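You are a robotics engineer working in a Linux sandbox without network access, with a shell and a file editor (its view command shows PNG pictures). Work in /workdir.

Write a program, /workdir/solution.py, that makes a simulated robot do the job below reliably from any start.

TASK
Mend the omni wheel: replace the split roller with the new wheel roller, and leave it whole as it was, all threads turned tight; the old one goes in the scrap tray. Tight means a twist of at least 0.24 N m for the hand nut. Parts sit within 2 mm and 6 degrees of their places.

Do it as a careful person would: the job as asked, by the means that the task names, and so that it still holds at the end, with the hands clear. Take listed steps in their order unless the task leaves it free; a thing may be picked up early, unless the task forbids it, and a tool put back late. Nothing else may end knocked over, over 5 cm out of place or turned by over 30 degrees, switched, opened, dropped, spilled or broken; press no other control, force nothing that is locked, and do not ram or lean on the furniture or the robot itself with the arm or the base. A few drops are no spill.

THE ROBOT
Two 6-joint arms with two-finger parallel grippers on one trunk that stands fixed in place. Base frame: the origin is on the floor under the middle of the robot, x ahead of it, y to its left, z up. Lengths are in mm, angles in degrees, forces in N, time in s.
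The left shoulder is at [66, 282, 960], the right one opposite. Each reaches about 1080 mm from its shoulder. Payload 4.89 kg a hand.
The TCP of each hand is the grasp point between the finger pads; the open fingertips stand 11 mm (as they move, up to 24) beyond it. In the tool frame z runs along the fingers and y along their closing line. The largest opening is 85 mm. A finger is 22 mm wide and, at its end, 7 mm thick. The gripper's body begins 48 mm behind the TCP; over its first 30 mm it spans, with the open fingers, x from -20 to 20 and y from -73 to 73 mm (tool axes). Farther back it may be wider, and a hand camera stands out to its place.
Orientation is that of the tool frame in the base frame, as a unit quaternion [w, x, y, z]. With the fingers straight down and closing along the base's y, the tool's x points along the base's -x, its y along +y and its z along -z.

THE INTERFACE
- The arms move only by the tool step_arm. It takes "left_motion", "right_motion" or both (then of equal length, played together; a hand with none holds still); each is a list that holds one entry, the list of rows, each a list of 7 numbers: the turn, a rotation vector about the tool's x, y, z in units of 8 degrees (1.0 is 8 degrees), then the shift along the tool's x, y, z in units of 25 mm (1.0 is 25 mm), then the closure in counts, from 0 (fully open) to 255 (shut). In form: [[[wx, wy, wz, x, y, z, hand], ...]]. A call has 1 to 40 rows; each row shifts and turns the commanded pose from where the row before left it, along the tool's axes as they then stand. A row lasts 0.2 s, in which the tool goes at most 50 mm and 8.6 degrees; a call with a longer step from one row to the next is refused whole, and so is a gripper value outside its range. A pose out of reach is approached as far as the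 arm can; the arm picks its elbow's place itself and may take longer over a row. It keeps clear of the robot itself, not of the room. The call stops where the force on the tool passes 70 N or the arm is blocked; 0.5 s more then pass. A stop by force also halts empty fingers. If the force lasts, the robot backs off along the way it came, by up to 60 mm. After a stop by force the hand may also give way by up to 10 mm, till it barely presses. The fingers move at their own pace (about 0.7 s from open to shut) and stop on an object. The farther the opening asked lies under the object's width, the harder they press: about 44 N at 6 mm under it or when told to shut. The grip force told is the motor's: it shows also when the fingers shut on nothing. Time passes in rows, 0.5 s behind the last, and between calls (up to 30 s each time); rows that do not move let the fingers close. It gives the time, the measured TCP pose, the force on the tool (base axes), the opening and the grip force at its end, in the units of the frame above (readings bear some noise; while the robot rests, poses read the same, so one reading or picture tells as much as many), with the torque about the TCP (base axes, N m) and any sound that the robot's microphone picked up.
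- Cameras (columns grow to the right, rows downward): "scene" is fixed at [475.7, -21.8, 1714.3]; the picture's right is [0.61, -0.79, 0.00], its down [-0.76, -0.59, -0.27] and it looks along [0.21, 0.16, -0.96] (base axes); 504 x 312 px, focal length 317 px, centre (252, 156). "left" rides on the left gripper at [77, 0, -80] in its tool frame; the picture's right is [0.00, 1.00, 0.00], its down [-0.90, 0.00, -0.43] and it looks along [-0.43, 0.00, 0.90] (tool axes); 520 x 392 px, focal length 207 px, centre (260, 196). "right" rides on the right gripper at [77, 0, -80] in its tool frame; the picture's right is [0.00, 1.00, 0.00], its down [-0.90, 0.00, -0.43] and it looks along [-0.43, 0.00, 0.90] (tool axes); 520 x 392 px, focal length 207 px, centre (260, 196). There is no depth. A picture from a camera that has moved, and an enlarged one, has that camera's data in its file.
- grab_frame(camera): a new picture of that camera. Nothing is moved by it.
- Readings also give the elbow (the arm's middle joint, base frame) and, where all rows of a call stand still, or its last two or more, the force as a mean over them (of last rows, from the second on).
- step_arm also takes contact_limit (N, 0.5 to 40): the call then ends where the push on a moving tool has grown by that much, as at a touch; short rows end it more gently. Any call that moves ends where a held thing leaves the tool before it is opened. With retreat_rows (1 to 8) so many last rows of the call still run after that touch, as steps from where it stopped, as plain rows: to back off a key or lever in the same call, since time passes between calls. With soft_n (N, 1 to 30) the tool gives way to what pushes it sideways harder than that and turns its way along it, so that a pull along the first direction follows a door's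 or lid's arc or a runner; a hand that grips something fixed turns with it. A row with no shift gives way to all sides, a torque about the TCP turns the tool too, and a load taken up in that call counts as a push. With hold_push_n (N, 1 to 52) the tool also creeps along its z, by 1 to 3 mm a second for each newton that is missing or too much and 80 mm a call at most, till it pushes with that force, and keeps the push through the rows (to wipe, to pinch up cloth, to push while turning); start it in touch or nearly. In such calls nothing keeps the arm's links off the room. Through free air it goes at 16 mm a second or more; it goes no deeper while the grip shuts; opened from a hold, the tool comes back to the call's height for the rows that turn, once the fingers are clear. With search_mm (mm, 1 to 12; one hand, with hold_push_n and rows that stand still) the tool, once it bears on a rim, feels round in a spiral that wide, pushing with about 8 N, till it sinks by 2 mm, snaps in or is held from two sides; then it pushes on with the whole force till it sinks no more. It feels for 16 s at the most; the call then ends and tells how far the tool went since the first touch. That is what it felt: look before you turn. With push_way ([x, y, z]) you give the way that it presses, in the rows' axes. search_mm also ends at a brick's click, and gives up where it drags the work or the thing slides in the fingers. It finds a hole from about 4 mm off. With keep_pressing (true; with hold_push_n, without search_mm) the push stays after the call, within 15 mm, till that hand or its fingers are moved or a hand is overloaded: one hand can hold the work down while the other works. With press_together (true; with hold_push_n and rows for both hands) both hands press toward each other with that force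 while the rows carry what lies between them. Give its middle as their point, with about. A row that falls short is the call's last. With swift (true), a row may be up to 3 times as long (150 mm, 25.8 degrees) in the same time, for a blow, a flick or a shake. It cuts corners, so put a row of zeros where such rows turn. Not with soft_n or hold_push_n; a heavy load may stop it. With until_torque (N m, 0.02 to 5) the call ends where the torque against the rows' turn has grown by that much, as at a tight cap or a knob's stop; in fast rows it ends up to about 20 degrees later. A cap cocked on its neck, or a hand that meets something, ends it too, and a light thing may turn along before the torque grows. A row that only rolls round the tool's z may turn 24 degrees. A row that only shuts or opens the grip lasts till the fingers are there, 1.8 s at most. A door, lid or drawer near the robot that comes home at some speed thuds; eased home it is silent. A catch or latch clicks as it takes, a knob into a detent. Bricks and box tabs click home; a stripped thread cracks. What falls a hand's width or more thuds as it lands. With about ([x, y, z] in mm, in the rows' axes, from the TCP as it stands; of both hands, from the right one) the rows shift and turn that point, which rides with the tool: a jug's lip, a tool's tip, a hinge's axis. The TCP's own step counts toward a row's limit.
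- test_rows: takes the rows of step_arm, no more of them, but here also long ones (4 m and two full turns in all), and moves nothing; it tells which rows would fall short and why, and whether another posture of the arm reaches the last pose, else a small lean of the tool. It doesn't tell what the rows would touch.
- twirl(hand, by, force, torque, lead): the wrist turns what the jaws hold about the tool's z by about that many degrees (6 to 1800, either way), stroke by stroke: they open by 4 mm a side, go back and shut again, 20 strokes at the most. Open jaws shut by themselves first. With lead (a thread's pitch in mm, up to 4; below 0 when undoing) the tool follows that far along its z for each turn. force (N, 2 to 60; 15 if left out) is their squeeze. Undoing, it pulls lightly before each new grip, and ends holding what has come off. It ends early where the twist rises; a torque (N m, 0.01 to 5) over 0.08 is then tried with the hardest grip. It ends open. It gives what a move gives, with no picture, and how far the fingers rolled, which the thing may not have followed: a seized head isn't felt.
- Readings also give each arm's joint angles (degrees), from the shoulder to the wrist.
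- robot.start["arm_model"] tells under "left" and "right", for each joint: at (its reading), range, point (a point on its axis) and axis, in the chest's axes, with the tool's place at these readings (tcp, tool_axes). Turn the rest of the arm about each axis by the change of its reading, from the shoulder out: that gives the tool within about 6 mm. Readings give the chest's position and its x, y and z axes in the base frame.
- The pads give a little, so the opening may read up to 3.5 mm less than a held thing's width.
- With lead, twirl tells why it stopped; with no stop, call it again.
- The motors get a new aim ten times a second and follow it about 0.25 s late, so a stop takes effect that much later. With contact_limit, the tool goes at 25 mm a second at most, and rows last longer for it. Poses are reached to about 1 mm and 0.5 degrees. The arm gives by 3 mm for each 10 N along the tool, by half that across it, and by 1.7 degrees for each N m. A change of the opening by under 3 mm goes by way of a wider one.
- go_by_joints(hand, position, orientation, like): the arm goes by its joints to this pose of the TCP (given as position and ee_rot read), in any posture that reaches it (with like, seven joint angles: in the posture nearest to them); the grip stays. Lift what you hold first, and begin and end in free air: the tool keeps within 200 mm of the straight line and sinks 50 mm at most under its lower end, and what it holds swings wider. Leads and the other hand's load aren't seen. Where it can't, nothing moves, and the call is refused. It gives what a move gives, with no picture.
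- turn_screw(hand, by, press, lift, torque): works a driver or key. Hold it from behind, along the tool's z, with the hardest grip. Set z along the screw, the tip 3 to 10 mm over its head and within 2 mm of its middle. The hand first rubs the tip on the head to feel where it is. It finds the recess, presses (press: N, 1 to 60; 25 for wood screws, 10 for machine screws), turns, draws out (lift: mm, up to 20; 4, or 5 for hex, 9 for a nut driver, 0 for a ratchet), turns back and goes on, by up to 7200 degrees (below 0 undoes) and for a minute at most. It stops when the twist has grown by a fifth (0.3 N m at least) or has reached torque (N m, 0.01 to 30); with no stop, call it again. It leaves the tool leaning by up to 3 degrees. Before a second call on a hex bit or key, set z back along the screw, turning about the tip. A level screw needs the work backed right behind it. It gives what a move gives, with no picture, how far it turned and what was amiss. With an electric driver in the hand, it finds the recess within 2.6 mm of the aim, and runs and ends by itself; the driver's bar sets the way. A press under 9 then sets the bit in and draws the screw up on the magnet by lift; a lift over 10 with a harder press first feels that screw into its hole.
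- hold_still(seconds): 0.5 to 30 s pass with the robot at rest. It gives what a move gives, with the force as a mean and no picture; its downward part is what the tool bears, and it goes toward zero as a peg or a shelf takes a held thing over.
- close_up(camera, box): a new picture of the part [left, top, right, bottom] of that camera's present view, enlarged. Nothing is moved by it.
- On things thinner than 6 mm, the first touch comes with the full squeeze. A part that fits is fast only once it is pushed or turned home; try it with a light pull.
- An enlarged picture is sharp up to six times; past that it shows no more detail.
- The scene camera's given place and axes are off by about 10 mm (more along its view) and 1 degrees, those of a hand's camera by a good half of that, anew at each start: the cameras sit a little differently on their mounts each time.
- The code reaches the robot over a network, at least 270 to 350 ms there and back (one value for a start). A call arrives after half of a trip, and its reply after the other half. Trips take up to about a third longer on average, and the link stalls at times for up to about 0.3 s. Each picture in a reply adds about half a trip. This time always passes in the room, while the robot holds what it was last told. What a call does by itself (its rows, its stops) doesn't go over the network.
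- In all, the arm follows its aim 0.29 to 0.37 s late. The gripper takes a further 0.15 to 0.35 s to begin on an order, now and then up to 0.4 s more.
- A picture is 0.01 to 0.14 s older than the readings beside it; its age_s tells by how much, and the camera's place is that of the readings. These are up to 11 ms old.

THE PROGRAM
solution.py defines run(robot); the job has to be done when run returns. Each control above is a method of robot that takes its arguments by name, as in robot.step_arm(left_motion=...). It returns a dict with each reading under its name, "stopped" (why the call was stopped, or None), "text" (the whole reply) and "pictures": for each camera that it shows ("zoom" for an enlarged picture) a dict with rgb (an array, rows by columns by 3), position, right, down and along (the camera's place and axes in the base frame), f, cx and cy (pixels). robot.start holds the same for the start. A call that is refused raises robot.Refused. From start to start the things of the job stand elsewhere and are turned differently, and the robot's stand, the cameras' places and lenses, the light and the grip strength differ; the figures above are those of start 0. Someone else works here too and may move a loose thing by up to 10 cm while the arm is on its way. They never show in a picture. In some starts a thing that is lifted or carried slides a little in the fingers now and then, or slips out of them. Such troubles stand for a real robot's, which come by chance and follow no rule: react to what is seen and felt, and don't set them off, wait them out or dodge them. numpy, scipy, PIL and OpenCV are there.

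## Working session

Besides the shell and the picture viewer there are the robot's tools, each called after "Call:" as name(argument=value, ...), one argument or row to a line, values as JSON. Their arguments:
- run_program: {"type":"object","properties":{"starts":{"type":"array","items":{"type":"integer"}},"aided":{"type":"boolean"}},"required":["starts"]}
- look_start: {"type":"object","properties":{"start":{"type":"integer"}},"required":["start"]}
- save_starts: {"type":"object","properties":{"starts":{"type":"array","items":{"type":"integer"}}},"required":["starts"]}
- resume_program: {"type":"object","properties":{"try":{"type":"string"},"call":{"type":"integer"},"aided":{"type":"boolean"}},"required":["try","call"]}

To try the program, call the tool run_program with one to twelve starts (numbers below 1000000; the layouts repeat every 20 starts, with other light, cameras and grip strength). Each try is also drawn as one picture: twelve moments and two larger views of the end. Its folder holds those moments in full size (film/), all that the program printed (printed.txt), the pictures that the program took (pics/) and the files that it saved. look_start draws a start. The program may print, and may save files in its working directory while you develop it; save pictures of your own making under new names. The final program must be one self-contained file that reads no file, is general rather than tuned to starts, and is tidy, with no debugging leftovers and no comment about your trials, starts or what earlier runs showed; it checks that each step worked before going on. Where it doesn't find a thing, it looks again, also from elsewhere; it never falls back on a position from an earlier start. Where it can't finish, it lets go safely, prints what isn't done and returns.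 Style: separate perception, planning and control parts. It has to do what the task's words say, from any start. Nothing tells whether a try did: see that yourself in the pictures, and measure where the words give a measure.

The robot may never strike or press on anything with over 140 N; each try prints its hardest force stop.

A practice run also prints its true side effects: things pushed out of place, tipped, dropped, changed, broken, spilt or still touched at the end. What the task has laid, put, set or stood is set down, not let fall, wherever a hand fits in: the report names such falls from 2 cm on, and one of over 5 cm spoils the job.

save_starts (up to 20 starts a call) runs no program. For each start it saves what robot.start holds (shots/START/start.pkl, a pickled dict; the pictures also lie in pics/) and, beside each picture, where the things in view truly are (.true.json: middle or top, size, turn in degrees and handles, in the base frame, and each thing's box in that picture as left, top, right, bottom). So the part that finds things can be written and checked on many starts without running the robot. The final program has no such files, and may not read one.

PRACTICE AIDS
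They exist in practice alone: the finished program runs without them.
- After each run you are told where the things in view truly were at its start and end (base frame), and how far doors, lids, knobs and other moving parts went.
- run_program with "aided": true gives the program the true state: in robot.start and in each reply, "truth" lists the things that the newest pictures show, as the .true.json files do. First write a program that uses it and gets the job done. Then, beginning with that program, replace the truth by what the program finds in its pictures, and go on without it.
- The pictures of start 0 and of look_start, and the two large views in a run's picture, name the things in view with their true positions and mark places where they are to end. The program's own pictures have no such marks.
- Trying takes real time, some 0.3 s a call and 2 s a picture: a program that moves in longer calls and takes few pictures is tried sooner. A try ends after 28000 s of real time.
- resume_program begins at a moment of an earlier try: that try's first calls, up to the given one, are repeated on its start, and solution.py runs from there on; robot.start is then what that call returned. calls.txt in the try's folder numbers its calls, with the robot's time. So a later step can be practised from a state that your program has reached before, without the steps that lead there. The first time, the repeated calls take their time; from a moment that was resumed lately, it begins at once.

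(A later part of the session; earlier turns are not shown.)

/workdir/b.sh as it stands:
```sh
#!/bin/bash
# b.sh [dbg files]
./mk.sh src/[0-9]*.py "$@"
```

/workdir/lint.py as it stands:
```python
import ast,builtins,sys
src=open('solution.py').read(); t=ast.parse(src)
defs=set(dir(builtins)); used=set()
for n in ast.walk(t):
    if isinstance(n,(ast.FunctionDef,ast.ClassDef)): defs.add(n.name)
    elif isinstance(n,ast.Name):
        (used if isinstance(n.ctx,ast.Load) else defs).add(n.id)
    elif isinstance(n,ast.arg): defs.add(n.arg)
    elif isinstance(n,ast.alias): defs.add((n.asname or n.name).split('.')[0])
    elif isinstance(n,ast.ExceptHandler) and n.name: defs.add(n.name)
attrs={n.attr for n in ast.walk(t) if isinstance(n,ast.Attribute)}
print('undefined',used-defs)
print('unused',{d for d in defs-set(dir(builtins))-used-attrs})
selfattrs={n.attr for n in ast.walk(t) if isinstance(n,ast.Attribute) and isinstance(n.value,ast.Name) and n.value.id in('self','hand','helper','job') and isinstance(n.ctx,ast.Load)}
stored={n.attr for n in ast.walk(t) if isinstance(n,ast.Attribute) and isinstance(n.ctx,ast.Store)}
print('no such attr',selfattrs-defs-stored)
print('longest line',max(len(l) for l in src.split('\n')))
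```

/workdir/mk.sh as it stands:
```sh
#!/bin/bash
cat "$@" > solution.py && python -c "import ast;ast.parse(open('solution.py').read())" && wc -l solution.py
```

Call:
run_program(
  starts=[112,113,114,115,116,117,118,119],
  aided=true,
)

```text
start 112: the program ran to its end; ended at 1330 s after 594 calls; force stops 0; side effects: none; picture: runs/037_start112/film.png
truly, at the start (base frame, mm): wheel roller middle [536.0, 76.0, 764.0], turned -45.0 degrees; wheel roller middle [580.0, 58.0, 764.0], turned 0.0 degrees; wheel roller middle [624.0, 76.0, 764.0], turned 45.0 degrees; wheel roller middle [642.0, 120.0, 764.0], turned 90.0 degrees; wheel roller middle [624.0, 164.0, 764.0], turned 135.0 degrees; wheel roller middle [580.0, 182.0, 764.0], turned 180.0 degrees; wheel roller middle [536.0, 164.0, 764.0], turned -135.0 degrees; wheel roller middle [645.0, 227.0, 757.0], turned -142.0 degrees; wheel cover middle [580.0, 120.0, 776.0], turned -135.0 degrees; drive sprocket middle [580.0, 120.0, 793.0], turned -135.0 degrees; hand nut middle [580.0, 120.0, 808.0], turned -135.0 degrees; hub cap middle [580.0, 120.0, 824.0], turned -135.0 degrees; split roller middle [518.0, 120.0, 764.0], turned -90.0 degrees; omni scrap top [467.0, -34.0, 744.0], turned -145.0 degrees; scrap tray middle [467.0, -34.0, 753.0], turned -145.0 degrees; wheel leaflet middle [804.0, -76.0, 873.0], turned -141.0 degrees
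truly, at the end (base frame, mm): wheel roller middle [535.0, 77.0, 764.0], turned -45.0 degrees; wheel roller middle [579.0, 58.0, 764.0], turned 0.0 degrees; wheel roller middle [623.0, 76.0, 764.0], turned 45.0 degrees; wheel roller middle [641.0, 120.0, 764.0], turned 90.0 degrees; wheel roller middle [623.0, 164.0, 764.0], turned 135.0 degrees; wheel roller middle [580.0, 182.0, 764.0], turned 180.0 degrees; wheel roller middle [536.0, 164.0, 764.0], turned -135.0 degrees; wheel roller middle [518.0, 121.0, 764.0], turned 90.0 degrees; wheel cover middle [579.0, 120.0, 776.0], turned -135.0 degrees; drive sprocket middle [579.0, 120.0, 793.0], turned -136.0 degrees; hand nut middle [580.0, 120.0, 808.0], turned 3.0 degrees; hub cap middle [580.0, 120.0, 824.0], turned 150.0 degrees; split roller middle [466.0, -30.0, 755.0], turned -54.0 degrees; omni scrap top [467.0, -34.0, 744.0], turned -145.0 degrees
done: find the wheel, the new roller and the tray
done: take off the hub cap
done: take off the hand nut
done: take off the sprocket
the cover is not in the fingers; looking for it
LAND cover ('off', 0, 'z', 776.0, 'tilt', 0) call 171
the cover is not in the fingers; looking for it
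LAND cover ('off', 1, 'z', 776.0, 'tilt', 0) call 185
done: take off the cover
done: put the split roller in the scrap tray
the new roller is not in the fingers; looking for it
LAND new roller ('off', 0, 'z', 764.0, 'tilt', 15) call 233
the new roller is not in the fingers; looking for it
LAND new roller ('off', 1, 'z', 770.0, 'tilt', 14) call 266
done: fit the new roller
the cover is not in the fingers; looking for it
LAND cover ('off', 0, 'z', 776.0, 'tilt', 0) call 315
the cover is not in the fingers; looking for it
LAND cover ('off', 1, 'z', 801.0, 'tilt', 5) call 331
done: put back the cover
the sprocket is not in the fingers; looking for it
LAND sprocket ('off', 1, 'z', 793.0, 'tilt', 0) call 364
the sprocket is not in the fingers; looking for it
LAND sprocket ('off', 0, 'z', 793.0, 'tilt', 0) call 379
done: put back the sprocket
the hand nut is not in the fingers; looking for it
LAND hand nut ('off', 0, 'z', 818.0, 'tilt', 0) call 410
the hand nut is not in the fingers; looking for it
LAND hand nut ('off', 0, 'z', 818.0, 'tilt', 0) call 431
done: screw the hand nut tight
the hub cap is not in the fingers; looking for it
LAND hub cap ('off', 0, 'z', 825.0, 'tilt', 0) call 530
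the hub cap is not in the fingers; looking for it
LAND hub cap ('off', 0, 'z', 825.0, 'tilt', 0) call 555
done: push on the hub cap
done: check the wheel and the tray
sim time 1330.1 calls 594 looks 104

start 113: the program ran to its end; ended at 1299 s after 576 calls; force stops 0; side effects: none; picture: runs/037_start113/film.png
truly, at the start (base frame, mm): wheel roller middle [483.0, -325.0, 764.0], turned -90.0 degrees; wheel roller middle [501.0, -369.0, 764.0], turned -45.0 degrees; wheel roller middle [545.0, -387.0, 764.0], turned 0.0 degrees; wheel roller middle [589.0, -369.0, 764.0], turned 45.0 degrees; wheel roller middle [607.0, -325.0, 764.0], turned 90.0 degrees; wheel roller middle [589.0, -281.0, 764.0], turned 135.0 degrees; wheel roller middle [545.0, -263.0, 764.0], turned -180.0 degrees; wheel roller middle [711.0, -401.0, 757.0], turned -143.0 degrees; wheel cover middle [545.0, -325.0, 776.0], turned -180.0 degrees; drive sprocket middle [545.0, -325.0, 793.0], turned -180.0 degrees; hand nut middle [545.0, -325.0, 808.0], turned -180.0 degrees; hub cap middle [545.0, -325.0, 824.0], turned -180.0 degrees; split roller middle [501.0, -281.0, 764.0], turned -135.0 degrees; omni scrap top [384.0, -285.0, 744.0], turned 150.0 degrees; wheel leaflet middle [502.0, -671.0, 873.0], turned 178.0 degrees; wheel hub middle [545.0, -325.0, 789.0], turned -180.0 degrees
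truly, at the end (base frame, mm): wheel roller middle [483.0, -325.0, 764.0], turned -90.0 degrees; wheel roller middle [501.0, -369.0, 764.0], turned -45.0 degrees; wheel roller middle [545.0, -387.0, 764.0], turned 0.0 degrees; wheel roller middle [588.0, -369.0, 764.0], turned 45.0 degrees; wheel roller middle [607.0, -325.0, 764.0], turned 90.0 degrees; wheel roller middle [589.0, -281.0, 764.0], turned 135.0 degrees; wheel roller middle [545.0, -263.0, 764.0], turned -180.0 degrees; wheel roller middle [501.0, -281.0, 764.0], turned -135.0 degrees; wheel cover middle [545.0, -325.0, 776.0], turned -180.0 degrees; drive sprocket middle [545.0, -325.0, 793.0], turned 180.0 degrees; hand nut middle [545.0, -325.0, 808.0], turned -42.0 degrees; hub cap middle [545.0, -325.0, 824.0], turned -177.0 degrees; split roller middle [381.0, -284.0, 755.0], turned -123.0 degrees; omni scrap top [385.0, -284.0, 744.0], turned 150.0 degrees; wheel hub middle [545.0, -325.0, 789.0], turned 180.0 degrees; scrap tray middle [385.0, -284.0, 753.0], turned 150.0 degrees
done: find the wheel, the new roller and the tray
done: take off the hub cap
done: take off the hand nut
done: take off the sprocket
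done: take off the cover
done: put the split roller in the scrap tray
the new roller is not in the fingers; looking for it
LAND new roller ('off', 1, 'z', 764.0, 'tilt', 2) call 209
the new roller is not in the fingers; looking for it
LAND new roller ('off', 1, 'z', 768.0, 'tilt', 18) call 239
done: fit the new roller
the cover is not in the fingers; looking for it
LAND cover ('off', 0, 'z', 801.0, 'tilt', 5) call 289
the cover is not in the fingers; looking for it
LAND cover ('off', 0, 'z', 776.0, 'tilt', 0) call 306
done: put back the cover
the sprocket is not in the fingers; looking for it
LAND sprocket ('off', 0, 'z', 793.0, 'tilt', 0) call 341
the sprocket is not in the fingers; looking for it
LAND sprocket ('off', 1, 'z', 793.0, 'tilt', 0) call 356
done: put back the sprocket
the hand nut is not in the fingers; looking for it
LAND hand nut ('off', 1, 'z', 818.0, 'tilt', 0) call 387
the hand nut is not in the fingers; looking for it
LAND hand nut ('off', 1, 'z', 818.0, 'tilt', 0) call 408
done: screw the hand nut tight
the hub cap is not in the fingers; looking for it
LAND hub cap ('off', 0, 'z', 825.0, 'tilt', 0) call 512
the hub cap is not in the fingers; looking for it
LAND hub cap ('off', 0, 'z', 825.0, 'tilt', 0) call 537
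done: push on the hub cap
done: check the wheel and the tray
sim time 1299.0 calls 576 looks 96

start 114: the program ran to its end; ended at 1310 s after 567 calls; force stops 0; side effects: none; picture: runs/037_start114/film.png
truly, at the start (base frame, mm): wheel roller middle [677.0, 6.0, 764.0], turned -45.0 degrees; wheel roller middle [721.0, -13.0, 764.0], turned 0.0 degrees; wheel roller middle [765.0, 6.0, 764.0], turned 45.0 degrees; wheel roller middle [783.0, 49.0, 764.0], turned 90.0 degrees; wheel roller middle [765.0, 93.0, 764.0], turned 135.0 degrees; wheel roller middle [721.0, 111.0, 764.0], turned 180.0 degrees; wheel roller middle [677.0, 93.0, 764.0], turned -135.0 degrees; wheel roller middle [814.0, 194.0, 757.0], turned -134.0 degrees; wheel cover middle [721.0, 49.0, 776.0], turned -135.0 degrees; drive sprocket middle [721.0, 49.0, 793.0], turned -135.0 degrees; hand nut middle [721.0, 49.0, 808.0], turned -135.0 degrees; hub cap middle [721.0, 49.0, 824.0], turned -135.0 degrees; split roller middle [659.0, 49.0, 764.0], turned -90.0 degrees; omni scrap top [530.0, -10.0, 744.0], turned -125.0 degrees; scrap tray middle [530.0, -10.0, 753.0], turned -125.0 degrees; wheel leaflet middle [892.0, -154.0, 873.0], turned -132.0 degrees
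truly, at the end (base frame, mm): wheel roller middle [678.0, 6.0, 764.0], turned -45.0 degrees; wheel roller middle [721.0, -12.0, 764.0], turned 0.0 degrees; wheel roller middle [765.0, 6.0, 764.0], turned 45.0 degrees; wheel roller middle [783.0, 50.0, 764.0], turned 90.0 degrees; wheel roller middle [765.0, 94.0, 764.0], turned 135.0 degrees; wheel roller middle [721.0, 112.0, 764.0], turned -180.0 degrees; wheel roller middle [677.0, 93.0, 764.0], turned -134.0 degrees; wheel roller middle [659.0, 50.0, 764.0], turned 90.0 degrees; wheel cover middle [721.0, 50.0, 776.0], turned -135.0 degrees; drive sprocket middle [721.0, 50.0, 793.0], turned -135.0 degrees; hand nut middle [721.0, 50.0, 808.0], turned 5.0 degrees; hub cap middle [721.0, 50.0, 824.0], turned 151.0 degrees; split roller middle [519.0, -3.0, 755.0], turned -30.0 degrees; omni scrap top [529.0, -10.0, 744.0], turned -125.0 degrees
done: find the wheel, the new roller and the tray
done: take off the hub cap
done: take off the hand nut
done: take off the sprocket
done: take off the cover
done: put the split roller in the scrap tray
the new roller is not in the fingers; looking for it
LAND new roller ('off', 0, 'z', 764.0, 'tilt', 15) call 197
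the new roller is not in the fingers; looking for it
LAND new roller ('off', 1, 'z', 769.0, 'tilt', 15) call 229
done: fit the new roller
the cover is not in the fingers; looking for it
LAND cover ('off', 1, 'z', 776.0, 'tilt', 0) call 280
the cover is not in the fingers; looking for it
LAND cover ('off', 0, 'z', 801.0, 'tilt', 6) call 297
done: put back the cover
the sprocket is not in the fingers; looking for it
LAND sprocket ('off', 1, 'z', 793.0, 'tilt', 0) call 331
the sprocket is not in the fingers; looking for it
LAND sprocket ('off', 1, 'z', 793.0, 'tilt', 0) call 348
done: put back the sprocket
the hand nut is not in the fingers; looking for it
LAND hand nut ('off', 1, 'z', 818.0, 'tilt', 0) call 378
the hand nut is not in the fingers; looking for it
LAND hand nut ('off', 1, 'z', 818.0, 'tilt', 0) call 399
done: screw the hand nut tight
the hub cap is not in the fingers; looking for it
LAND hub cap ('off', 1, 'z', 825.0, 'tilt', 0) call 503
the hub cap is not in the fingers; looking for it
LAND hub cap ('off', 0, 'z', 825.0, 'tilt', 0) call 530
done: push on the hub cap
done: check the wheel and the tray
sim time 1309.5 calls 567 looks 98

start 115: the program ran to its end; ended at 1289 s after 570 calls; force stops 0; side effects: none; picture: runs/037_start115/film.png
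truly, at the start (base frame, mm): wheel roller middle [571.0, 41.0, 764.0], turned -45.0 degrees; wheel roller middle [615.0, 23.0, 764.0], turned 0.0 degrees; wheel roller middle [659.0, 41.0, 764.0], turned 45.0 degrees; wheel roller middle [677.0, 85.0, 764.0], turned 90.0 degrees; wheel roller middle [659.0, 129.0, 764.0], turned 135.0 degrees; wheel roller middle [615.0, 147.0, 764.0], turned 180.0 degrees; wheel roller middle [571.0, 129.0, 764.0], turned -135.0 degrees; wheel roller middle [549.0, 193.0, 757.0], turned -148.0 degrees; wheel cover middle [615.0, 85.0, 776.0], turned -135.0 degrees; drive sprocket middle [615.0, 85.0, 793.0], turned -135.0 degrees; hand nut middle [615.0, 85.0, 808.0], turned -135.0 degrees; hub cap middle [615.0, 85.0, 824.0], turned -135.0 degrees; split roller middle [553.0, 85.0, 764.0], turned -90.0 degrees; omni scrap top [528.0, -64.0, 744.0], turned -154.0 degrees; scrap tray middle [528.0, -64.0, 753.0], turned -154.0 degrees; folded t-shirt middle [857.0, 323.0, 771.0], turned -134.0 degrees
truly, at the end (base frame, mm): wheel roller middle [572.0, 41.0, 764.0], turned -45.0 degrees; wheel roller middle [615.0, 23.0, 764.0], turned 0.0 degrees; wheel roller middle [659.0, 41.0, 764.0], turned 45.0 degrees; wheel roller middle [677.0, 85.0, 764.0], turned 90.0 degrees; wheel roller middle [659.0, 128.0, 764.0], turned 135.0 degrees; wheel roller middle [615.0, 147.0, 764.0], turned -180.0 degrees; wheel roller middle [571.0, 128.0, 764.0], turned -135.0 degrees; wheel roller middle [553.0, 85.0, 764.0], turned 90.0 degrees; wheel cover middle [615.0, 85.0, 776.0], turned -134.0 degrees; drive sprocket middle [615.0, 85.0, 793.0], turned -135.0 degrees; hand nut middle [615.0, 85.0, 808.0], turned 3.0 degrees; hub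 cap middle [615.0, 85.0, 824.0], turned 155.0 degrees; split roller middle [527.0, -62.0, 755.0], turned -66.0 degrees; omni scrap top [527.0, -64.0, 744.0], turned -154.0 degrees; roller cradle middle [549.0, 193.0, 749.0], turned -148.0 degrees
done: find the wheel, the new roller and the tray
done: take off the hub cap
done: take off the hand nut
done: take off the sprocket
done: take off the cover
done: put the split roller in the scrap tray
the new roller is not in the fingers; looking for it
LAND new roller ('off', 1, 'z', 770.0, 'tilt', 14) call 208
the new roller is not in the fingers; looking for it
LAND new roller ('off', 1, 'z', 764.0, 'tilt', 5) call 241
done: fit the new roller
the cover is not in the fingers; looking for it
LAND cover ('off', 0, 'z', 801.0, 'tilt', 6) call 291
the cover is not in the fingers; looking for it
LAND cover ('off', 0, 'z', 776.0, 'tilt', 0) call 308
done: put back the cover
the sprocket is not in the fingers; looking for it
LAND sprocket ('off', 1, 'z', 793.0, 'tilt', 0) call 339
the sprocket is not in the fingers; looking for it
LAND sprocket ('off', 0, 'z', 793.0, 'tilt', 0) call 355
done: put back the sprocket
the hand nut is not in the fingers; looking for it
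LAND hand nut ('off', 1, 'z', 818.0, 'tilt', 0) call 386
the hand nut is not in the fingers; looking for it
LAND hand nut ('off', 0, 'z', 818.0, 'tilt', 0) call 405
done: screw the hand nut tight
the hub cap is not in the fingers; looking for it
LAND hub cap ('off', 0, 'z', 825.0, 'tilt', 0) call 509
the hub cap is not in the fingers; looking for it
LAND hub cap ('off', 0, 'z', 825.0, 'tilt', 0) call 535
done: push on the hub cap
done: check the wheel and the tray
sim time 1288.3 calls 570 looks 97

start 116: the program ran to its end; ended at 1262 s after 555 calls; force stops 0; side effects: none; picture: runs/037_start116/film.png
truly, at the start (base frame, mm): wheel roller middle [536.0, 6.0, 764.0], turned -45.0 degrees; wheel roller middle [580.0, -13.0, 764.0], turned 0.0 degrees; wheel roller middle [624.0, 6.0, 764.0], turned 45.0 degrees; wheel roller middle [642.0, 49.0, 764.0], turned 90.0 degrees; wheel roller middle [624.0, 93.0, 764.0], turned 135.0 degrees; wheel roller middle [580.0, 111.0, 764.0], turned 180.0 degrees; wheel roller middle [536.0, 93.0, 764.0], turned -135.0 degrees; wheel roller middle [619.0, 244.0, 757.0], turned -115.0 degrees; wheel cover middle [580.0, 49.0, 776.0], turned -135.0 degrees; drive sprocket middle [580.0, 49.0, 793.0], turned -135.0 degrees; hand nut middle [580.0, 49.0, 808.0], turned -135.0 degrees; hub cap middle [580.0, 49.0, 824.0], turned -135.0 degrees; split roller middle [518.0, 49.0, 764.0], turned -90.0 degrees; omni scrap top [505.0, -107.0, 744.0], turned 111.0 degrees; wheel leaflet middle [817.0, -156.0, 873.0], turned -131.0 degrees; scrap tray middle [505.0, -107.0, 753.0], turned 111.0 degrees
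truly, at the end (base frame, mm): wheel roller middle [536.0, 6.0, 764.0], turned -45.0 degrees; wheel roller middle [579.0, -12.0, 764.0], turned 0.0 degrees; wheel roller middle [623.0, 6.0, 764.0], turned 45.0 degrees; wheel roller middle [641.0, 49.0, 764.0], turned 90.0 degrees; wheel roller middle [623.0, 93.0, 764.0], turned 135.0 degrees; wheel roller middle [580.0, 111.0, 764.0], turned -180.0 degrees; wheel roller middle [536.0, 93.0, 764.0], turned -135.0 degrees; wheel roller middle [518.0, 50.0, 764.0], turned 90.0 degrees; wheel cover middle [580.0, 50.0, 776.0], turned -135.0 degrees; drive sprocket middle [580.0, 50.0, 793.0], turned -135.0 degrees; hand nut middle [580.0, 50.0, 808.0], turned 0.0 degrees; hub cap middle [580.0, 50.0, 824.0], turned 126.0 degrees; split roller middle [501.0, -104.0, 755.0], turned 18.0 degrees; omni scrap top [504.0, -107.0, 744.0], turned 111.0 degrees; roller cradle middle [619.0, 244.0, 749.0], turned -115.0 degrees
done: find the wheel, the new roller and the tray
done: take off the hub cap
done: take off the hand nut
done: take off the sprocket
done: take off the cover
done: put the split roller in the scrap tray
the new roller is not in the fingers; looking for it
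LAND new roller ('off', 1, 'z', 770.0, 'tilt', 18) call 198
the new roller is not in the fingers; looking for it
LAND new roller ('off', 1, 'z', 770.0, 'tilt', 29) call 229
done: fit the new roller
the cover is not in the fingers; looking for it
LAND cover ('off', 0, 'z', 776.0, 'tilt', 0) call 277
the cover is not in the fingers; looking for it
LAND cover ('off', 0, 'z', 801.0, 'tilt', 7) call 294
done: put back the cover
the sprocket is not in the fingers; looking for it
LAND sprocket ('off', 0, 'z', 793.0, 'tilt', 0) call 327
the sprocket is not in the fingers; looking for it
LAND sprocket ('off', 1, 'z', 793.0, 'tilt', 0) call 342
done: put back the sprocket
the hand nut is not in the fingers; looking for it
LAND hand nut ('off', 1, 'z', 818.0, 'tilt', 0) call 373
the hand nut is not in the fingers; looking for it
LAND hand nut ('off', 1, 'z', 818.0, 'tilt', 0) call 392
done: screw the hand nut tight
the hub cap is not in the fingers; looking for it
LAND hub cap ('off', 0, 'z', 825.0, 'tilt', 0) call 492
the hub cap is not in the fingers; looking for it
LAND hub cap ('off', 1, 'z', 825.0, 'tilt', 0) call 517
done: push on the hub cap
done: check the wheel and the tray
sim time 1262.3 calls 555 looks 99

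start 117: the program ran to its end; ended at 1321 s after 590 calls; force stops 0; side effects: none; picture: runs/037_start117/film.png
truly, at the start (base frame, mm): wheel roller middle [536.0, 6.0, 764.0], turned -45.0 degrees; wheel roller middle [580.0, -13.0, 764.0], turned 0.0 degrees; wheel roller middle [624.0, 6.0, 764.0], turned 45.0 degrees; wheel roller middle [642.0, 49.0, 764.0], turned 90.0 degrees; wheel roller middle [624.0, 93.0, 764.0], turned 135.0 degrees; wheel roller middle [580.0, 111.0, 764.0], turned 180.0 degrees; wheel roller middle [536.0, 93.0, 764.0], turned -135.0 degrees; wheel roller middle [750.0, 116.0, 757.0], turned -107.0 degrees; wheel cover middle [580.0, 49.0, 776.0], turned -135.0 degrees; drive sprocket middle [580.0, 49.0, 793.0], turned -135.0 degrees; hand nut middle [580.0, 49.0, 808.0], turned -135.0 degrees; hub cap middle [580.0, 49.0, 824.0], turned -135.0 degrees; split roller middle [518.0, 49.0, 764.0], turned -90.0 degrees; omni scrap top [506.0, -100.0, 744.0], turned -103.0 degrees; wheel leaflet middle [830.0, -168.0, 873.0], turned -129.0 degrees; folded t-shirt middle [821.0, 287.0, 771.0], turned -134.0 degrees
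truly, at the end (base frame, mm): wheel roller middle [536.0, 6.0, 764.0], turned -45.0 degrees; wheel roller middle [579.0, -12.0, 764.0], turned 0.0 degrees; wheel roller middle [623.0, 6.0, 764.0], turned 45.0 degrees; wheel roller middle [642.0, 49.0, 764.0], turned 90.0 degrees; wheel roller middle [624.0, 93.0, 764.0], turned 135.0 degrees; wheel roller middle [580.0, 112.0, 764.0], turned 180.0 degrees; wheel roller middle [536.0, 94.0, 764.0], turned -135.0 degrees; wheel roller middle [518.0, 50.0, 764.0], turned 89.0 degrees; wheel cover middle [580.0, 50.0, 776.0], turned -135.0 degrees; drive sprocket middle [580.0, 50.0, 793.0], turned -136.0 degrees; hand nut middle [580.0, 50.0, 808.0], turned -2.0 degrees; hub cap middle [580.0, 50.0, 824.0], turned 124.0 degrees; split roller middle [500.0, -97.0, 755.0], turned -18.0 degrees; omni scrap top [505.0, -100.0, 744.0], turned -103.0 degrees
done: find the wheel, the new roller and the tray
done: take off the hub cap
done: take off the hand nut
done: take off the sprocket
done: take off the cover
done: put the split roller in the scrap tray
the new roller is not in the fingers; looking for it
LAND new roller ('off', 1, 'z', 770.0, 'tilt', 18) call 210
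the new roller is not in the fingers; looking for it
LAND new roller ('off', 0, 'z', 770.0, 'tilt', 30) call 243
done: fit the new roller
the cover is not in the fingers; looking for it
LAND cover ('off', 1, 'z', 801.0, 'tilt', 7) call 293
the cover is not in the fingers; looking for it
LAND cover ('off', 1, 'z', 776.0, 'tilt', 0) call 310
the cover is not in the fingers; looking for it
LAND cover ('off', 1, 'z', 776.0, 'tilt', 0) call 324
done: put back the cover
the sprocket is not in the fingers; looking for it
LAND sprocket ('off', 1, 'z', 793.0, 'tilt', 0) call 353
the sprocket is not in the fingers; looking for it
LAND sprocket ('off', 1, 'z', 793.0, 'tilt', 0) call 370
done: put back the sprocket
the hand nut is not in the fingers; looking for it
LAND hand nut ('off', 1, 'z', 818.0, 'tilt', 0) call 402
the hand nut is not in the fingers; looking for it
LAND hand nut ('off', 1, 'z', 818.0, 'tilt', 0) call 421
done: screw the hand nut tight
the hub cap is not in the fingers; looking for it
LAND hub cap ('off', 0, 'z', 825.0, 'tilt', 0) call 526
the hub cap is not in the fingers; looking for it
LAND hub cap ('off', 0, 'z', 825.0, 'tilt', 0) call 552
done: push on the hub cap
done: check the wheel and the tray
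sim time 1321.1 calls 590 looks 100

start 118: the program ran to its end; ended at 1344 s after 596 calls; force stops 0; side effects: none; picture: runs/037_start118/film.png
truly, at the start (base frame, mm): wheel roller middle [642.0, -30.0, 764.0], turned -45.0 degrees; wheel roller middle [686.0, -48.0, 764.0], turned 0.0 degrees; wheel roller middle [730.0, -30.0, 764.0], turned 45.0 degrees; wheel roller middle [748.0, 14.0, 764.0], turned 90.0 degrees; wheel roller middle [730.0, 58.0, 764.0], turned 135.0 degrees; wheel roller middle [686.0, 76.0, 764.0], turned 180.0 degrees; wheel roller middle [642.0, 58.0, 764.0], turned -135.0 degrees; wheel roller middle [729.0, 191.0, 757.0], turned -134.0 degrees; wheel cover middle [686.0, 14.0, 776.0], turned -135.0 degrees; drive sprocket middle [686.0, 14.0, 793.0], turned -135.0 degrees; hand nut middle [686.0, 14.0, 808.0], turned -135.0 degrees; hub cap middle [686.0, 14.0, 824.0], turned -135.0 degrees; split roller middle [624.0, 14.0, 764.0], turned -90.0 degrees; omni scrap top [626.0, -137.0, 744.0], turned -33.0 degrees; roller cradle middle [729.0, 190.0, 749.0], turned -134.0 degrees; scrap tray middle [626.0, -137.0, 753.0], turned -33.0 degrees
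truly, at the end (base frame, mm): wheel roller middle [642.0, -29.0, 764.0], turned -45.0 degrees; wheel roller middle [687.0, -47.0, 764.0], turned 0.0 degrees; wheel roller middle [730.0, -29.0, 764.0], turned 45.0 degrees; wheel roller middle [748.0, 14.0, 764.0], turned 90.0 degrees; wheel roller middle [730.0, 58.0, 764.0], turned 135.0 degrees; wheel roller middle [686.0, 76.0, 764.0], turned 180.0 degrees; wheel roller middle [642.0, 58.0, 764.0], turned -135.0 degrees; wheel roller middle [624.0, 15.0, 764.0], turned 90.0 degrees; wheel cover middle [686.0, 14.0, 776.0], turned -135.0 degrees; drive sprocket middle [686.0, 14.0, 793.0], turned -135.0 degrees; hand nut middle [686.0, 14.0, 808.0], turned 0.0 degrees; hub cap middle [686.0, 14.0, 824.0], turned 153.0 degrees; split roller middle [615.0, -130.0, 755.0], turned 54.0 degrees; omni scrap top [625.0, -136.0, 744.0], turned -33.0 degrees
done: find the wheel, the new roller and the tray
done: take off the hub cap
done: take off the hand nut
done: take off the sprocket
done: take off the cover
done: put the split roller in the scrap tray
the new roller is not in the fingers; looking for it
LAND new roller ('off', 0, 'z', 764.0, 'tilt', 10) call 202
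the new roller is not in the fingers; looking for it
LAND new roller ('off', 87, 'z', 751.0, 'tilt', 10) call 220
the new roller is not in the fingers; looking for it
LAND new roller ('off', 0, 'z', 764.0, 'tilt', 165) call 268
done: fit the new roller
the cover is not in the fingers; looking for it
LAND cover ('off', 0, 'z', 776.0, 'tilt', 0) call 316
the cover is not in the fingers; looking for it
LAND cover ('off', 0, 'z', 776.0, 'tilt', 0) call 331
done: put back the cover
the sprocket is not in the fingers; looking for it
LAND sprocket ('off', 0, 'z', 793.0, 'tilt', 0) call 364
the sprocket is not in the fingers; looking for it
LAND sprocket ('off', 1, 'z', 793.0, 'tilt', 0) call 380
done: put back the sprocket
the hand nut is not in the fingers; looking for it
LAND hand nut ('off', 1, 'z', 818.0, 'tilt', 0) call 413
the hand nut is not in the fingers; looking for it
LAND hand nut ('off', 1, 'z', 818.0, 'tilt', 0) call 432
done: screw the hand nut tight
the hub cap is not in the fingers; looking for it
LAND hub cap ('off', 1, 'z', 825.0, 'tilt', 0) call 534
the hub cap is not in the fingers; looking for it
LAND hub cap ('off', 1, 'z', 825.0, 'tilt', 0) call 559
done: push on the hub cap
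done: check the wheel and the tray
sim time 1344.1 calls 596 looks 116

start 119: the program ran to its end; ended at 1649 s after 694 calls; force stops 0; side effects: none; picture: runs/037_start119/film.png
truly, at the start (base frame, mm): wheel roller middle [501.0, 41.0, 764.0], turned -45.0 degrees; wheel roller middle [544.0, 23.0, 764.0], turned 0.0 degrees; wheel roller middle [588.0, 41.0, 764.0], turned 45.0 degrees; wheel roller middle [606.0, 85.0, 764.0], turned 90.0 degrees; wheel roller middle [588.0, 129.0, 764.0], turned 135.0 degrees; wheel roller middle [544.0, 147.0, 764.0], turned 180.0 degrees; wheel roller middle [501.0, 129.0, 764.0], turned -135.0 degrees; wheel roller middle [728.0, 144.0, 757.0], turned -145.0 degrees; wheel cover middle [544.0, 85.0, 776.0], turned -135.0 degrees; drive sprocket middle [544.0, 85.0, 793.0], turned -135.0 degrees; hand nut middle [544.0, 85.0, 808.0], turned -135.0 degrees; hub cap middle [544.0, 85.0, 824.0], turned -135.0 degrees; split roller middle [482.0, 85.0, 764.0], turned -90.0 degrees; omni scrap top [439.0, -29.0, 744.0], turned -116.0 degrees; scrap tray middle [439.0, -29.0, 753.0], turned -116.0 degrees; wheel hub middle [544.0, 85.0, 789.0], turned -135.0 degrees
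truly, at the end (base frame, mm): wheel roller middle [500.0, 41.0, 764.0], turned -45.0 degrees; wheel roller middle [544.0, 23.0, 764.0], turned 0.0 degrees; wheel roller middle [589.0, 42.0, 764.0], turned 45.0 degrees; wheel roller middle [606.0, 86.0, 764.0], turned 90.0 degrees; wheel roller middle [588.0, 129.0, 764.0], turned 135.0 degrees; wheel roller middle [544.0, 147.0, 764.0], turned -180.0 degrees; wheel roller middle [500.0, 129.0, 764.0], turned -135.0 degrees; wheel roller middle [482.0, 84.0, 764.0], turned 90.0 degrees; wheel cover middle [544.0, 85.0, 776.0], turned -135.0 degrees; drive sprocket middle [544.0, 85.0, 793.0], turned -135.0 degrees; hand nut middle [544.0, 85.0, 808.0], turned 1.0 degrees; hub cap middle [544.0, 85.0, 824.0], turned 152.0 degrees; split roller middle [431.0, -24.0, 755.0], turned -30.0 degrees; omni scrap top [439.0, -28.0, 744.0], turned -116.0 degrees
done: find the wheel, the new roller and the tray
done: take off the hub cap
done: take off the hand nut
done: take off the sprocket
done: take off the cover
done: put the split roller in the scrap tray
the new roller is not in the fingers; looking for it
LAND new roller ('off', 0, 'z', 764.0, 'tilt', 15) call 212
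the new roller is not in the fingers; looking for it
LAND new roller ('off', 2, 'z', 770.0, 'tilt', 16) call 243
done: fit the new roller
the cover is not in the fingers; looking for it
LAND cover ('off', 1, 'z', 776.0, 'tilt', 0) call 291
the cover is not in the fingers; looking for it
LAND cover ('off', 1, 'z', 776.0, 'tilt', 0) call 307
done: put back the cover
the sprocket is not in the fingers; looking for it
LAND sprocket ('off', 1, 'z', 793.0, 'tilt', 0) call 339
the sprocket is not in the fingers; looking for it
LAND sprocket ('off', 1, 'z', 793.0, 'tilt', 0) call 354
done: put back the sprocket
the hand nut is not in the fingers; looking for it
LAND hand nut ('off', 1, 'z', 818.0, 'tilt', 0) call 385
the hand nut is not in the fingers; looking for it
LAND hand nut ('off', 1, 'z', 818.0, 'tilt', 0) call 405
done: screw the hand nut tight
the hub cap is not in the fingers; looking for it
LAND hub cap ('off', 38, 'z', 781.0, 'tilt', 180) call 508
the hub cap is not in the fingers; looking for it
LAND hub cap ('off', 1, 'z', 825.0, 'tilt', 0) call 655
done: push on the hub cap
done: check the wheel and the tray
sim time 1648.5 calls 694 looks 138
```

```bash
cd /workdir && cp -r src src_037
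```

```text
(no output)
```

```bash
cd /workdir && cat ev.py | head -60; python ev.py 037 2>&1 | head -40
```

```text
# ev.py runprefix : one compact line of events per start
import sys,re,glob,numpy as np
NOM={'hub cap':19.0,'hand nut':19.5,'drive sprocket':22.0,'wheel cover':23.5,'split roller':21.5,'wheel roller':21.5}
for d in sorted(glob.glob(f'runs/{sys.argv[1]}_start*'),key=lambda s:int(s.split('start')[1])):
    out=[]; part=''; last=''; twist=[]
    for l in open(d+'/log.txt'):
        m=re.match(r'\s*(\d+)\s+([\d.]+) (.*)',l)
        if not m: out.append(l.strip()[:120]); continue
        n,s=m[1],m[3].strip()
        k=re.search(r'HELD (.*) intool \[(.*)\] y\S+ t(\S+)',s)
        if k:
            p=np.array(k[2].split(),float); t=float(k[3]) if 'roller' not in k[1] else 0
            if abs(p[0])>1.8 or abs(p[2]-NOM.get(k[1],0))>1.6 or t>2: out.append(f'{n}:SLID {k[1]} {p} t{k[3]}')
        k=re.search(r'measure_held \S+ (.*) <\[(.*?)\] y\S+ t(\S+)> => <\[(.*?)\] y\S+ t(\S+)>',s)
        if k:
            dd=np.array(k[4].split(),float)-np.array(k[2].split(),float)
            if np.linalg.norm(dd)>1.8 or float(k[5])>2: out.append(f'{n}:seen {k[1]} d{dd.round(1)} t{k[5]}')
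        if s.startswith('> bring'): part=s[8:].split(' <')[0]
        if s.startswith('> fit_') or s.startswith('> set_down') or s.startswith('> scrap '): last=s.split()[1]
        k=re.match(r'< lower\s+=> (\S+)',s)
        if k and part:
            v=float(k[1]); e={'fit_nut':10.3,'fit_cap':1.2}.get(last,0)
            if abs(v-e)>1.2: out.append(f'{n}:short {part} {v}')
        if s.startswith('!!'):
            msg=s.split(' ',3)[3][:70]
            if not(out and out[-1].endswith(msg)): out.append(f'{n}:!!{s.split()[1]} {msg}')
        if s.startswith('< measure_part') and s.split('=>')[1].strip().startswith('None'): out.append(f"{n}:notseen {s.split(' <')[0].split(' ',3)[3]}")
        if 'search_mm' in s: out.append(f'{n}:spiral')
        if 'REFUSED' in s: out.append(f'{n}:{s[:100]}')
        k=re.search(r'heard: ([a-z ,]+)',s)
        if k and k[1].strip().split()[0] not in('pop','snap'): out.append(f'{n}:heard {k[1][:20]}')
        k=re.search(r'Tz=(\S+)',s)
        if k: twist.append(float(k[1]))
    print(d.split('_')[1],f'T={max(twist):.2f}',' | '.join(out))
start112 T=0.52 169:!!lift_clear the cover is not in the fingers | 231:!!fit_roller the new roller is not in the fingers | 279:SLID wheel roller [ 0.   0.2 16.4] t24 | 281:SLID wheel roller [-0.8  0.1 16.4] t24 | 284:short split roller -4.6 | 313:!!slide_on the cover is not in the fingers | 343:SLID wheel cover [ 0.1 -0.3 23.7] t4 | 343:seen cover d[ 0.8  0.3 -0.6] t3.8 | 362:!!slide_on the sprocket is not in the fingers | 408:!!slide_on the hand nut is not in the fingers | 449:SLID hand nut [ 0.5  0.4 14.4] t0 | 449:seen hand nut d[0.3 0.  4.7] t0.2 | 451:SLID hand nut [ 0.6  0.4 14.6] t0 | 528:!!fit_cap the hub cap is not in the fingers
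start113 T=0.48 207:!!fit_roller the new roller is not in the fingers | 251:SLID wheel roller [ 0.2  0.4 17.3] t16 | 253:SLID wheel roller [-0.1  0.1 17.2] t16 | 255:short split roller -3.3 | 287:!!slide_on the cover is not in the fingers | 339:!!slide_on the sprocket is not in the fingers | 385:!!slide_on the hand nut is not in the fingers | 426:SLID hand nut [ 0.9 -0.1 16.4] t0 | 426:seen hand nut d[-0.3  0.1  2.3] t0.1 | 510:!!fit_cap the hub cap is not in the fingers | 561:SLID hub cap [ 0.7 -0.3 17.2] t0 | 562:short hub cap -0.06
start114 T=0.45 195:!!fit_roller the new roller is not in the fingers | 243:SLID wheel roller [ 1.3  0.2 16.2] t10 | 245:SLID wheel roller [ 1.   0.  15.5] t10 | 247:short split roller -4.0 | 278:!!slide_on the cover is not in the fingers | 309:SLID wheel cover [-0.6  0.6 23.7] t4 | 309:seen cover d[ 0.4  0.6 -0.4] t4.0 | 329:!!slide_on the sprocket is not in the fingers | 376:!!slide_on the hand nut is not in the fingers | 417:SLID hand nut [ 0.3  0.1 12.9] t0 | 417:seen hand nut d[ 0.4 -0.1  6. ] t0.3 | 419:SLID hand nut [-0.1 -0.1 13.9] t1 | 501:!!fit_cap the hub cap is not in the fingers
start115 T=0.50 206:!!fit_roller the new roller is not in the fingers | 222:SLID wheel roller [-1.2  0.2 14.9] t24 | 224:SLID wheel roller [-1.   0.1 15.5] t24 | 226:short split roller -3.9 | 239:!!fit_roller the new roller is not in the fingers | 289:!!slide_on the cover is not in the fingers | 337:!!slide_on the sprocket is not in the fingers | 384:!!slide_on the hand nut is not in the fingers | 421:SLID hand nut [-0.5  0.2 13.4] t0 | 421:seen hand nut d[ 1.  -0.6  5.2] t0.1 | 423:SLID hand nut [-0.2 -0.3 13.8] t0 | 507:!!fit_cap the hub cap is not in the fingers | 555:SLID hub cap [-0.6  0.5 16.8] t0
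start116 T=0.45 196:!!fit_roller the new roller is not in the fingers | 210:SLID wheel roller [-0.8  0.3 16.5] t28 | 212:SLID wheel roller [-1.  -0.2 16.8] t27 | 215:short split roller -4.0 | 227:!!fit_roller the new roller is not in the fingers | 241:SLID wheel roller [ 0.8 -0.  16. ] t17 | 243:SLID wheel roller [ 0.8  0.5 16. ] t17 | 246:short split roller -3.6 | 275:!!slide_on the cover is not in the fingers | 308:SLID wheel cover [ 0.8 -0.6 25.1] t4 | 308:seen cover d[-0.2 -0.5 -0.8] t4.2 | 325:!!slide_on the sprocket is not in the fingers | 371:!!slide_on the hand nut is not in the fingers | 409:SLID hand nut [-0.7 -0.2 15. ] t0 | 409:seen hand nut d[-0.   0.3  5.4] t0.2 | 411:SLID hand nut [ 0.4  0.3 14.8] t0 | 490:!!fit_cap the hub cap is not in the fingers
start117 T=0.47 208:!!fit_roller the new roller is not in the fingers | 224:SLID wheel roller [-0.2  0.2 15.8] t27 | 226:SLID wheel roller [-0.5 -0.3 16.3] t27 | 229:short split roller -3.9 | 241:!!fit_roller the new roller is not in the fingers | 257:SLID wheel roller [ 0.8  0.4 15.3] t26 | 259:SLID wheel roller [ 0.4  0.4 15.7] t26 | 262:short split roller -3.9 | 275:seen new roller d[-0.4 -0.8 -1.7] t0.3 | 291:!!slide_on the cover is not in the fingers | 351:!!slide_on the sprocket is not in the fingers | 400:!!slide_on the hand nut is not in the fingers | 439:SLID hand nut [-0.1  0.4 13.7] t1 | 439:seen hand nut d[ 1.  -0.3  5.2] t0.3 | 441:SLID hand nut [-0.3  0.5 13.7] t1 | 524:!!fit_cap the hub cap is not in the fingers | 576:short hub cap -0.1
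start118 T=0.44 200:!!fit_roller the new roller is not in the fingers | 240:notseen new roller | 266:!!fit_roller the new roller is not in the fingers | 314:!!slide_on the cover is not in the fingers | 362:!!slide_on the sprocket is not in the fingers | 411:!!slide_on the hand nut is not in the fingers | 448:SLID hand nut [ 0.   0.7 14.8] t0 | 448:seen hand nut d[-0.1  0.4  4.5] t0.3 | 450:SLID hand nut [ 0.5  0.2 15. ] t1 | 532:!!fit_cap the hub cap is not in the fingers | 581:SLID hub cap [-0.5  0.1 17.3] t0 | 582:short hub cap -0.3
start119 T=0.46 210:!!fit_roller the new roller is not in the fingers | 256:SLID wheel roller [-0.5  0.1 15.3] t26 | 258:SLID wheel roller [-1.1 -0.3 15.3] t26 | 260:short split roller -3.9 | 289:!!slide_on the cover is not in the fingers | 337:!!slide_on the sprocket is not in the fingers | 383:!!slide_on the hand nut is not in the fingers | 421:SLID hand nut [ 0.8  0.6 13.9] t0 | 421:seen hand nut d[-0.1  0.6  4.6] t0.3 | 423:SLID hand nut [ 0.6  0.3 13.9] t0 | 506:!!fit_cap the hub cap is not in the fingers | 524:notseen hub cap | 524:notseen hub cap | 524:notseen hub cap | 524:notseen hub cap | 537:short hand nut 7.9 | 556:notseen hub cap | 565:short hand nut 16.03 | 584:notseen hub cap | 594:short hand nut 16.23 | 613:notseen hub cap | 613:notseen hub cap | 613:notseen hub cap | 613:notseen hub cap | 622:short hand nut 12.06 | 641:notseen hub cap | 653:!!fit_cap the hub cap is not in the fingers | 680:short hub cap -0.19
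```

```bash
cd /workdir && ./b.sh && python lint.py; awk '{ if (length($0) > m) m = length($0) } END { print "longest", m }' solution.py; grep -n -i -E "dbg|truth|pickle|open\(|start [0-9]|trial|earlier|runs/" solution.py; grep -n "#" solution.py | grep -v "# ====" | head -70
```

```text
1614 solution.py
undefined set()
unused {'__init__', '__matmul__', '_'}
no such attr set()
longest line 113
longest 113
30:# Geometry
121:# The parts
196:    footprint: np.ndarray        # its outline from above ...
197:    waist: float                 # ... at this height over the origin
198:    period: float                # it looks the same when turned by this much
200:    width: float = 0.0           # between the fingers
201:    opening: float = 0.0         # of the fingers as they come down round it
202:    grip: float = 0.0            # the TCP's height over the origin
203:    seat: Pose = None            # its place in the hub's frame
204:    underside: float = 0.0       # how far it reaches below the origin
236:HUB_HEIGHT = 27.0        # of the hub's top face, the origin of its frame, over the bench
237:SHAFT_LENGTH = 58.0      # over that face
238:CRADLE_HEIGHT = 17.0     # of the new roller's middle over the bench
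251:# Perception
254:BENCH_RGB = np.array([200.0, 165.0, 112.0])   # every picture is balanced so that the bench looks so
255:CONTRAST = {                                  # colour mixes that are high on a part, nil on the bench
422:LEVEL = np.array([9.0, 9.0, 0.02, 0.01, 0.01, 9.0])      # how freely a fit may shift and turn a pose
428:CLOSE = (3.0, 1.5, 0.7, 0.5)                             # how far each round of a fit seeks the edges
482:    steps = np.arange(-7, 8) if part.period in (45, 180) else np.zeros(1)     # the others look round
504:    needed = {OLD_ROLLER: 0.2, NEW_ROLLER: 0.4}.get(part, 0.55)     # cracks and forks break up an outline
701:# Planning
704:USUAL_BENCH_Z = 740.0    # where the search for the wheel begins
705:HIGH_Z = 1095.0          # the hands are over everything that stands on the bench
708:ASLANT = 7.0             # a part that leans more than this is first set upright
811:        pick, pitch = pinch([lane.yaw], -40), 50 if part is CAP else 65     # the top-heavy cap topples back
818:# Control
893:            if self.stopped:     # fingers that spring back from a touch also end a call
955:# The job
958:HOVER = 42.0             # the tool looks at a part from this far over its grasp
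959:STROKE = 300.0           # the nut's turn with each grip
960:TIGHT = 0.38             # the twist aimed for, well over the 0.24 N m asked
972:        self.hub = None          # its x axis passes through the split roller's bay
973:        self.first_yaw = None    # the hub's, as it was found
974:        self.where = {}          # each thing's pose as last known
975:        self.held = None         # the pose of the worker's load in its tool frame
976:        self.clutter = []        # what has been seen or felt close to the part to be taken
1021:    # --- looking -------------------------------------------------------------
1109:        return pose if score > (0.1 if part is NUT else 0.35) else None      # the nut's underside is brass
1196:    # --- taking --------------------------------------------------------------
1383:    # --- putting -------------------------------------------------------------
```

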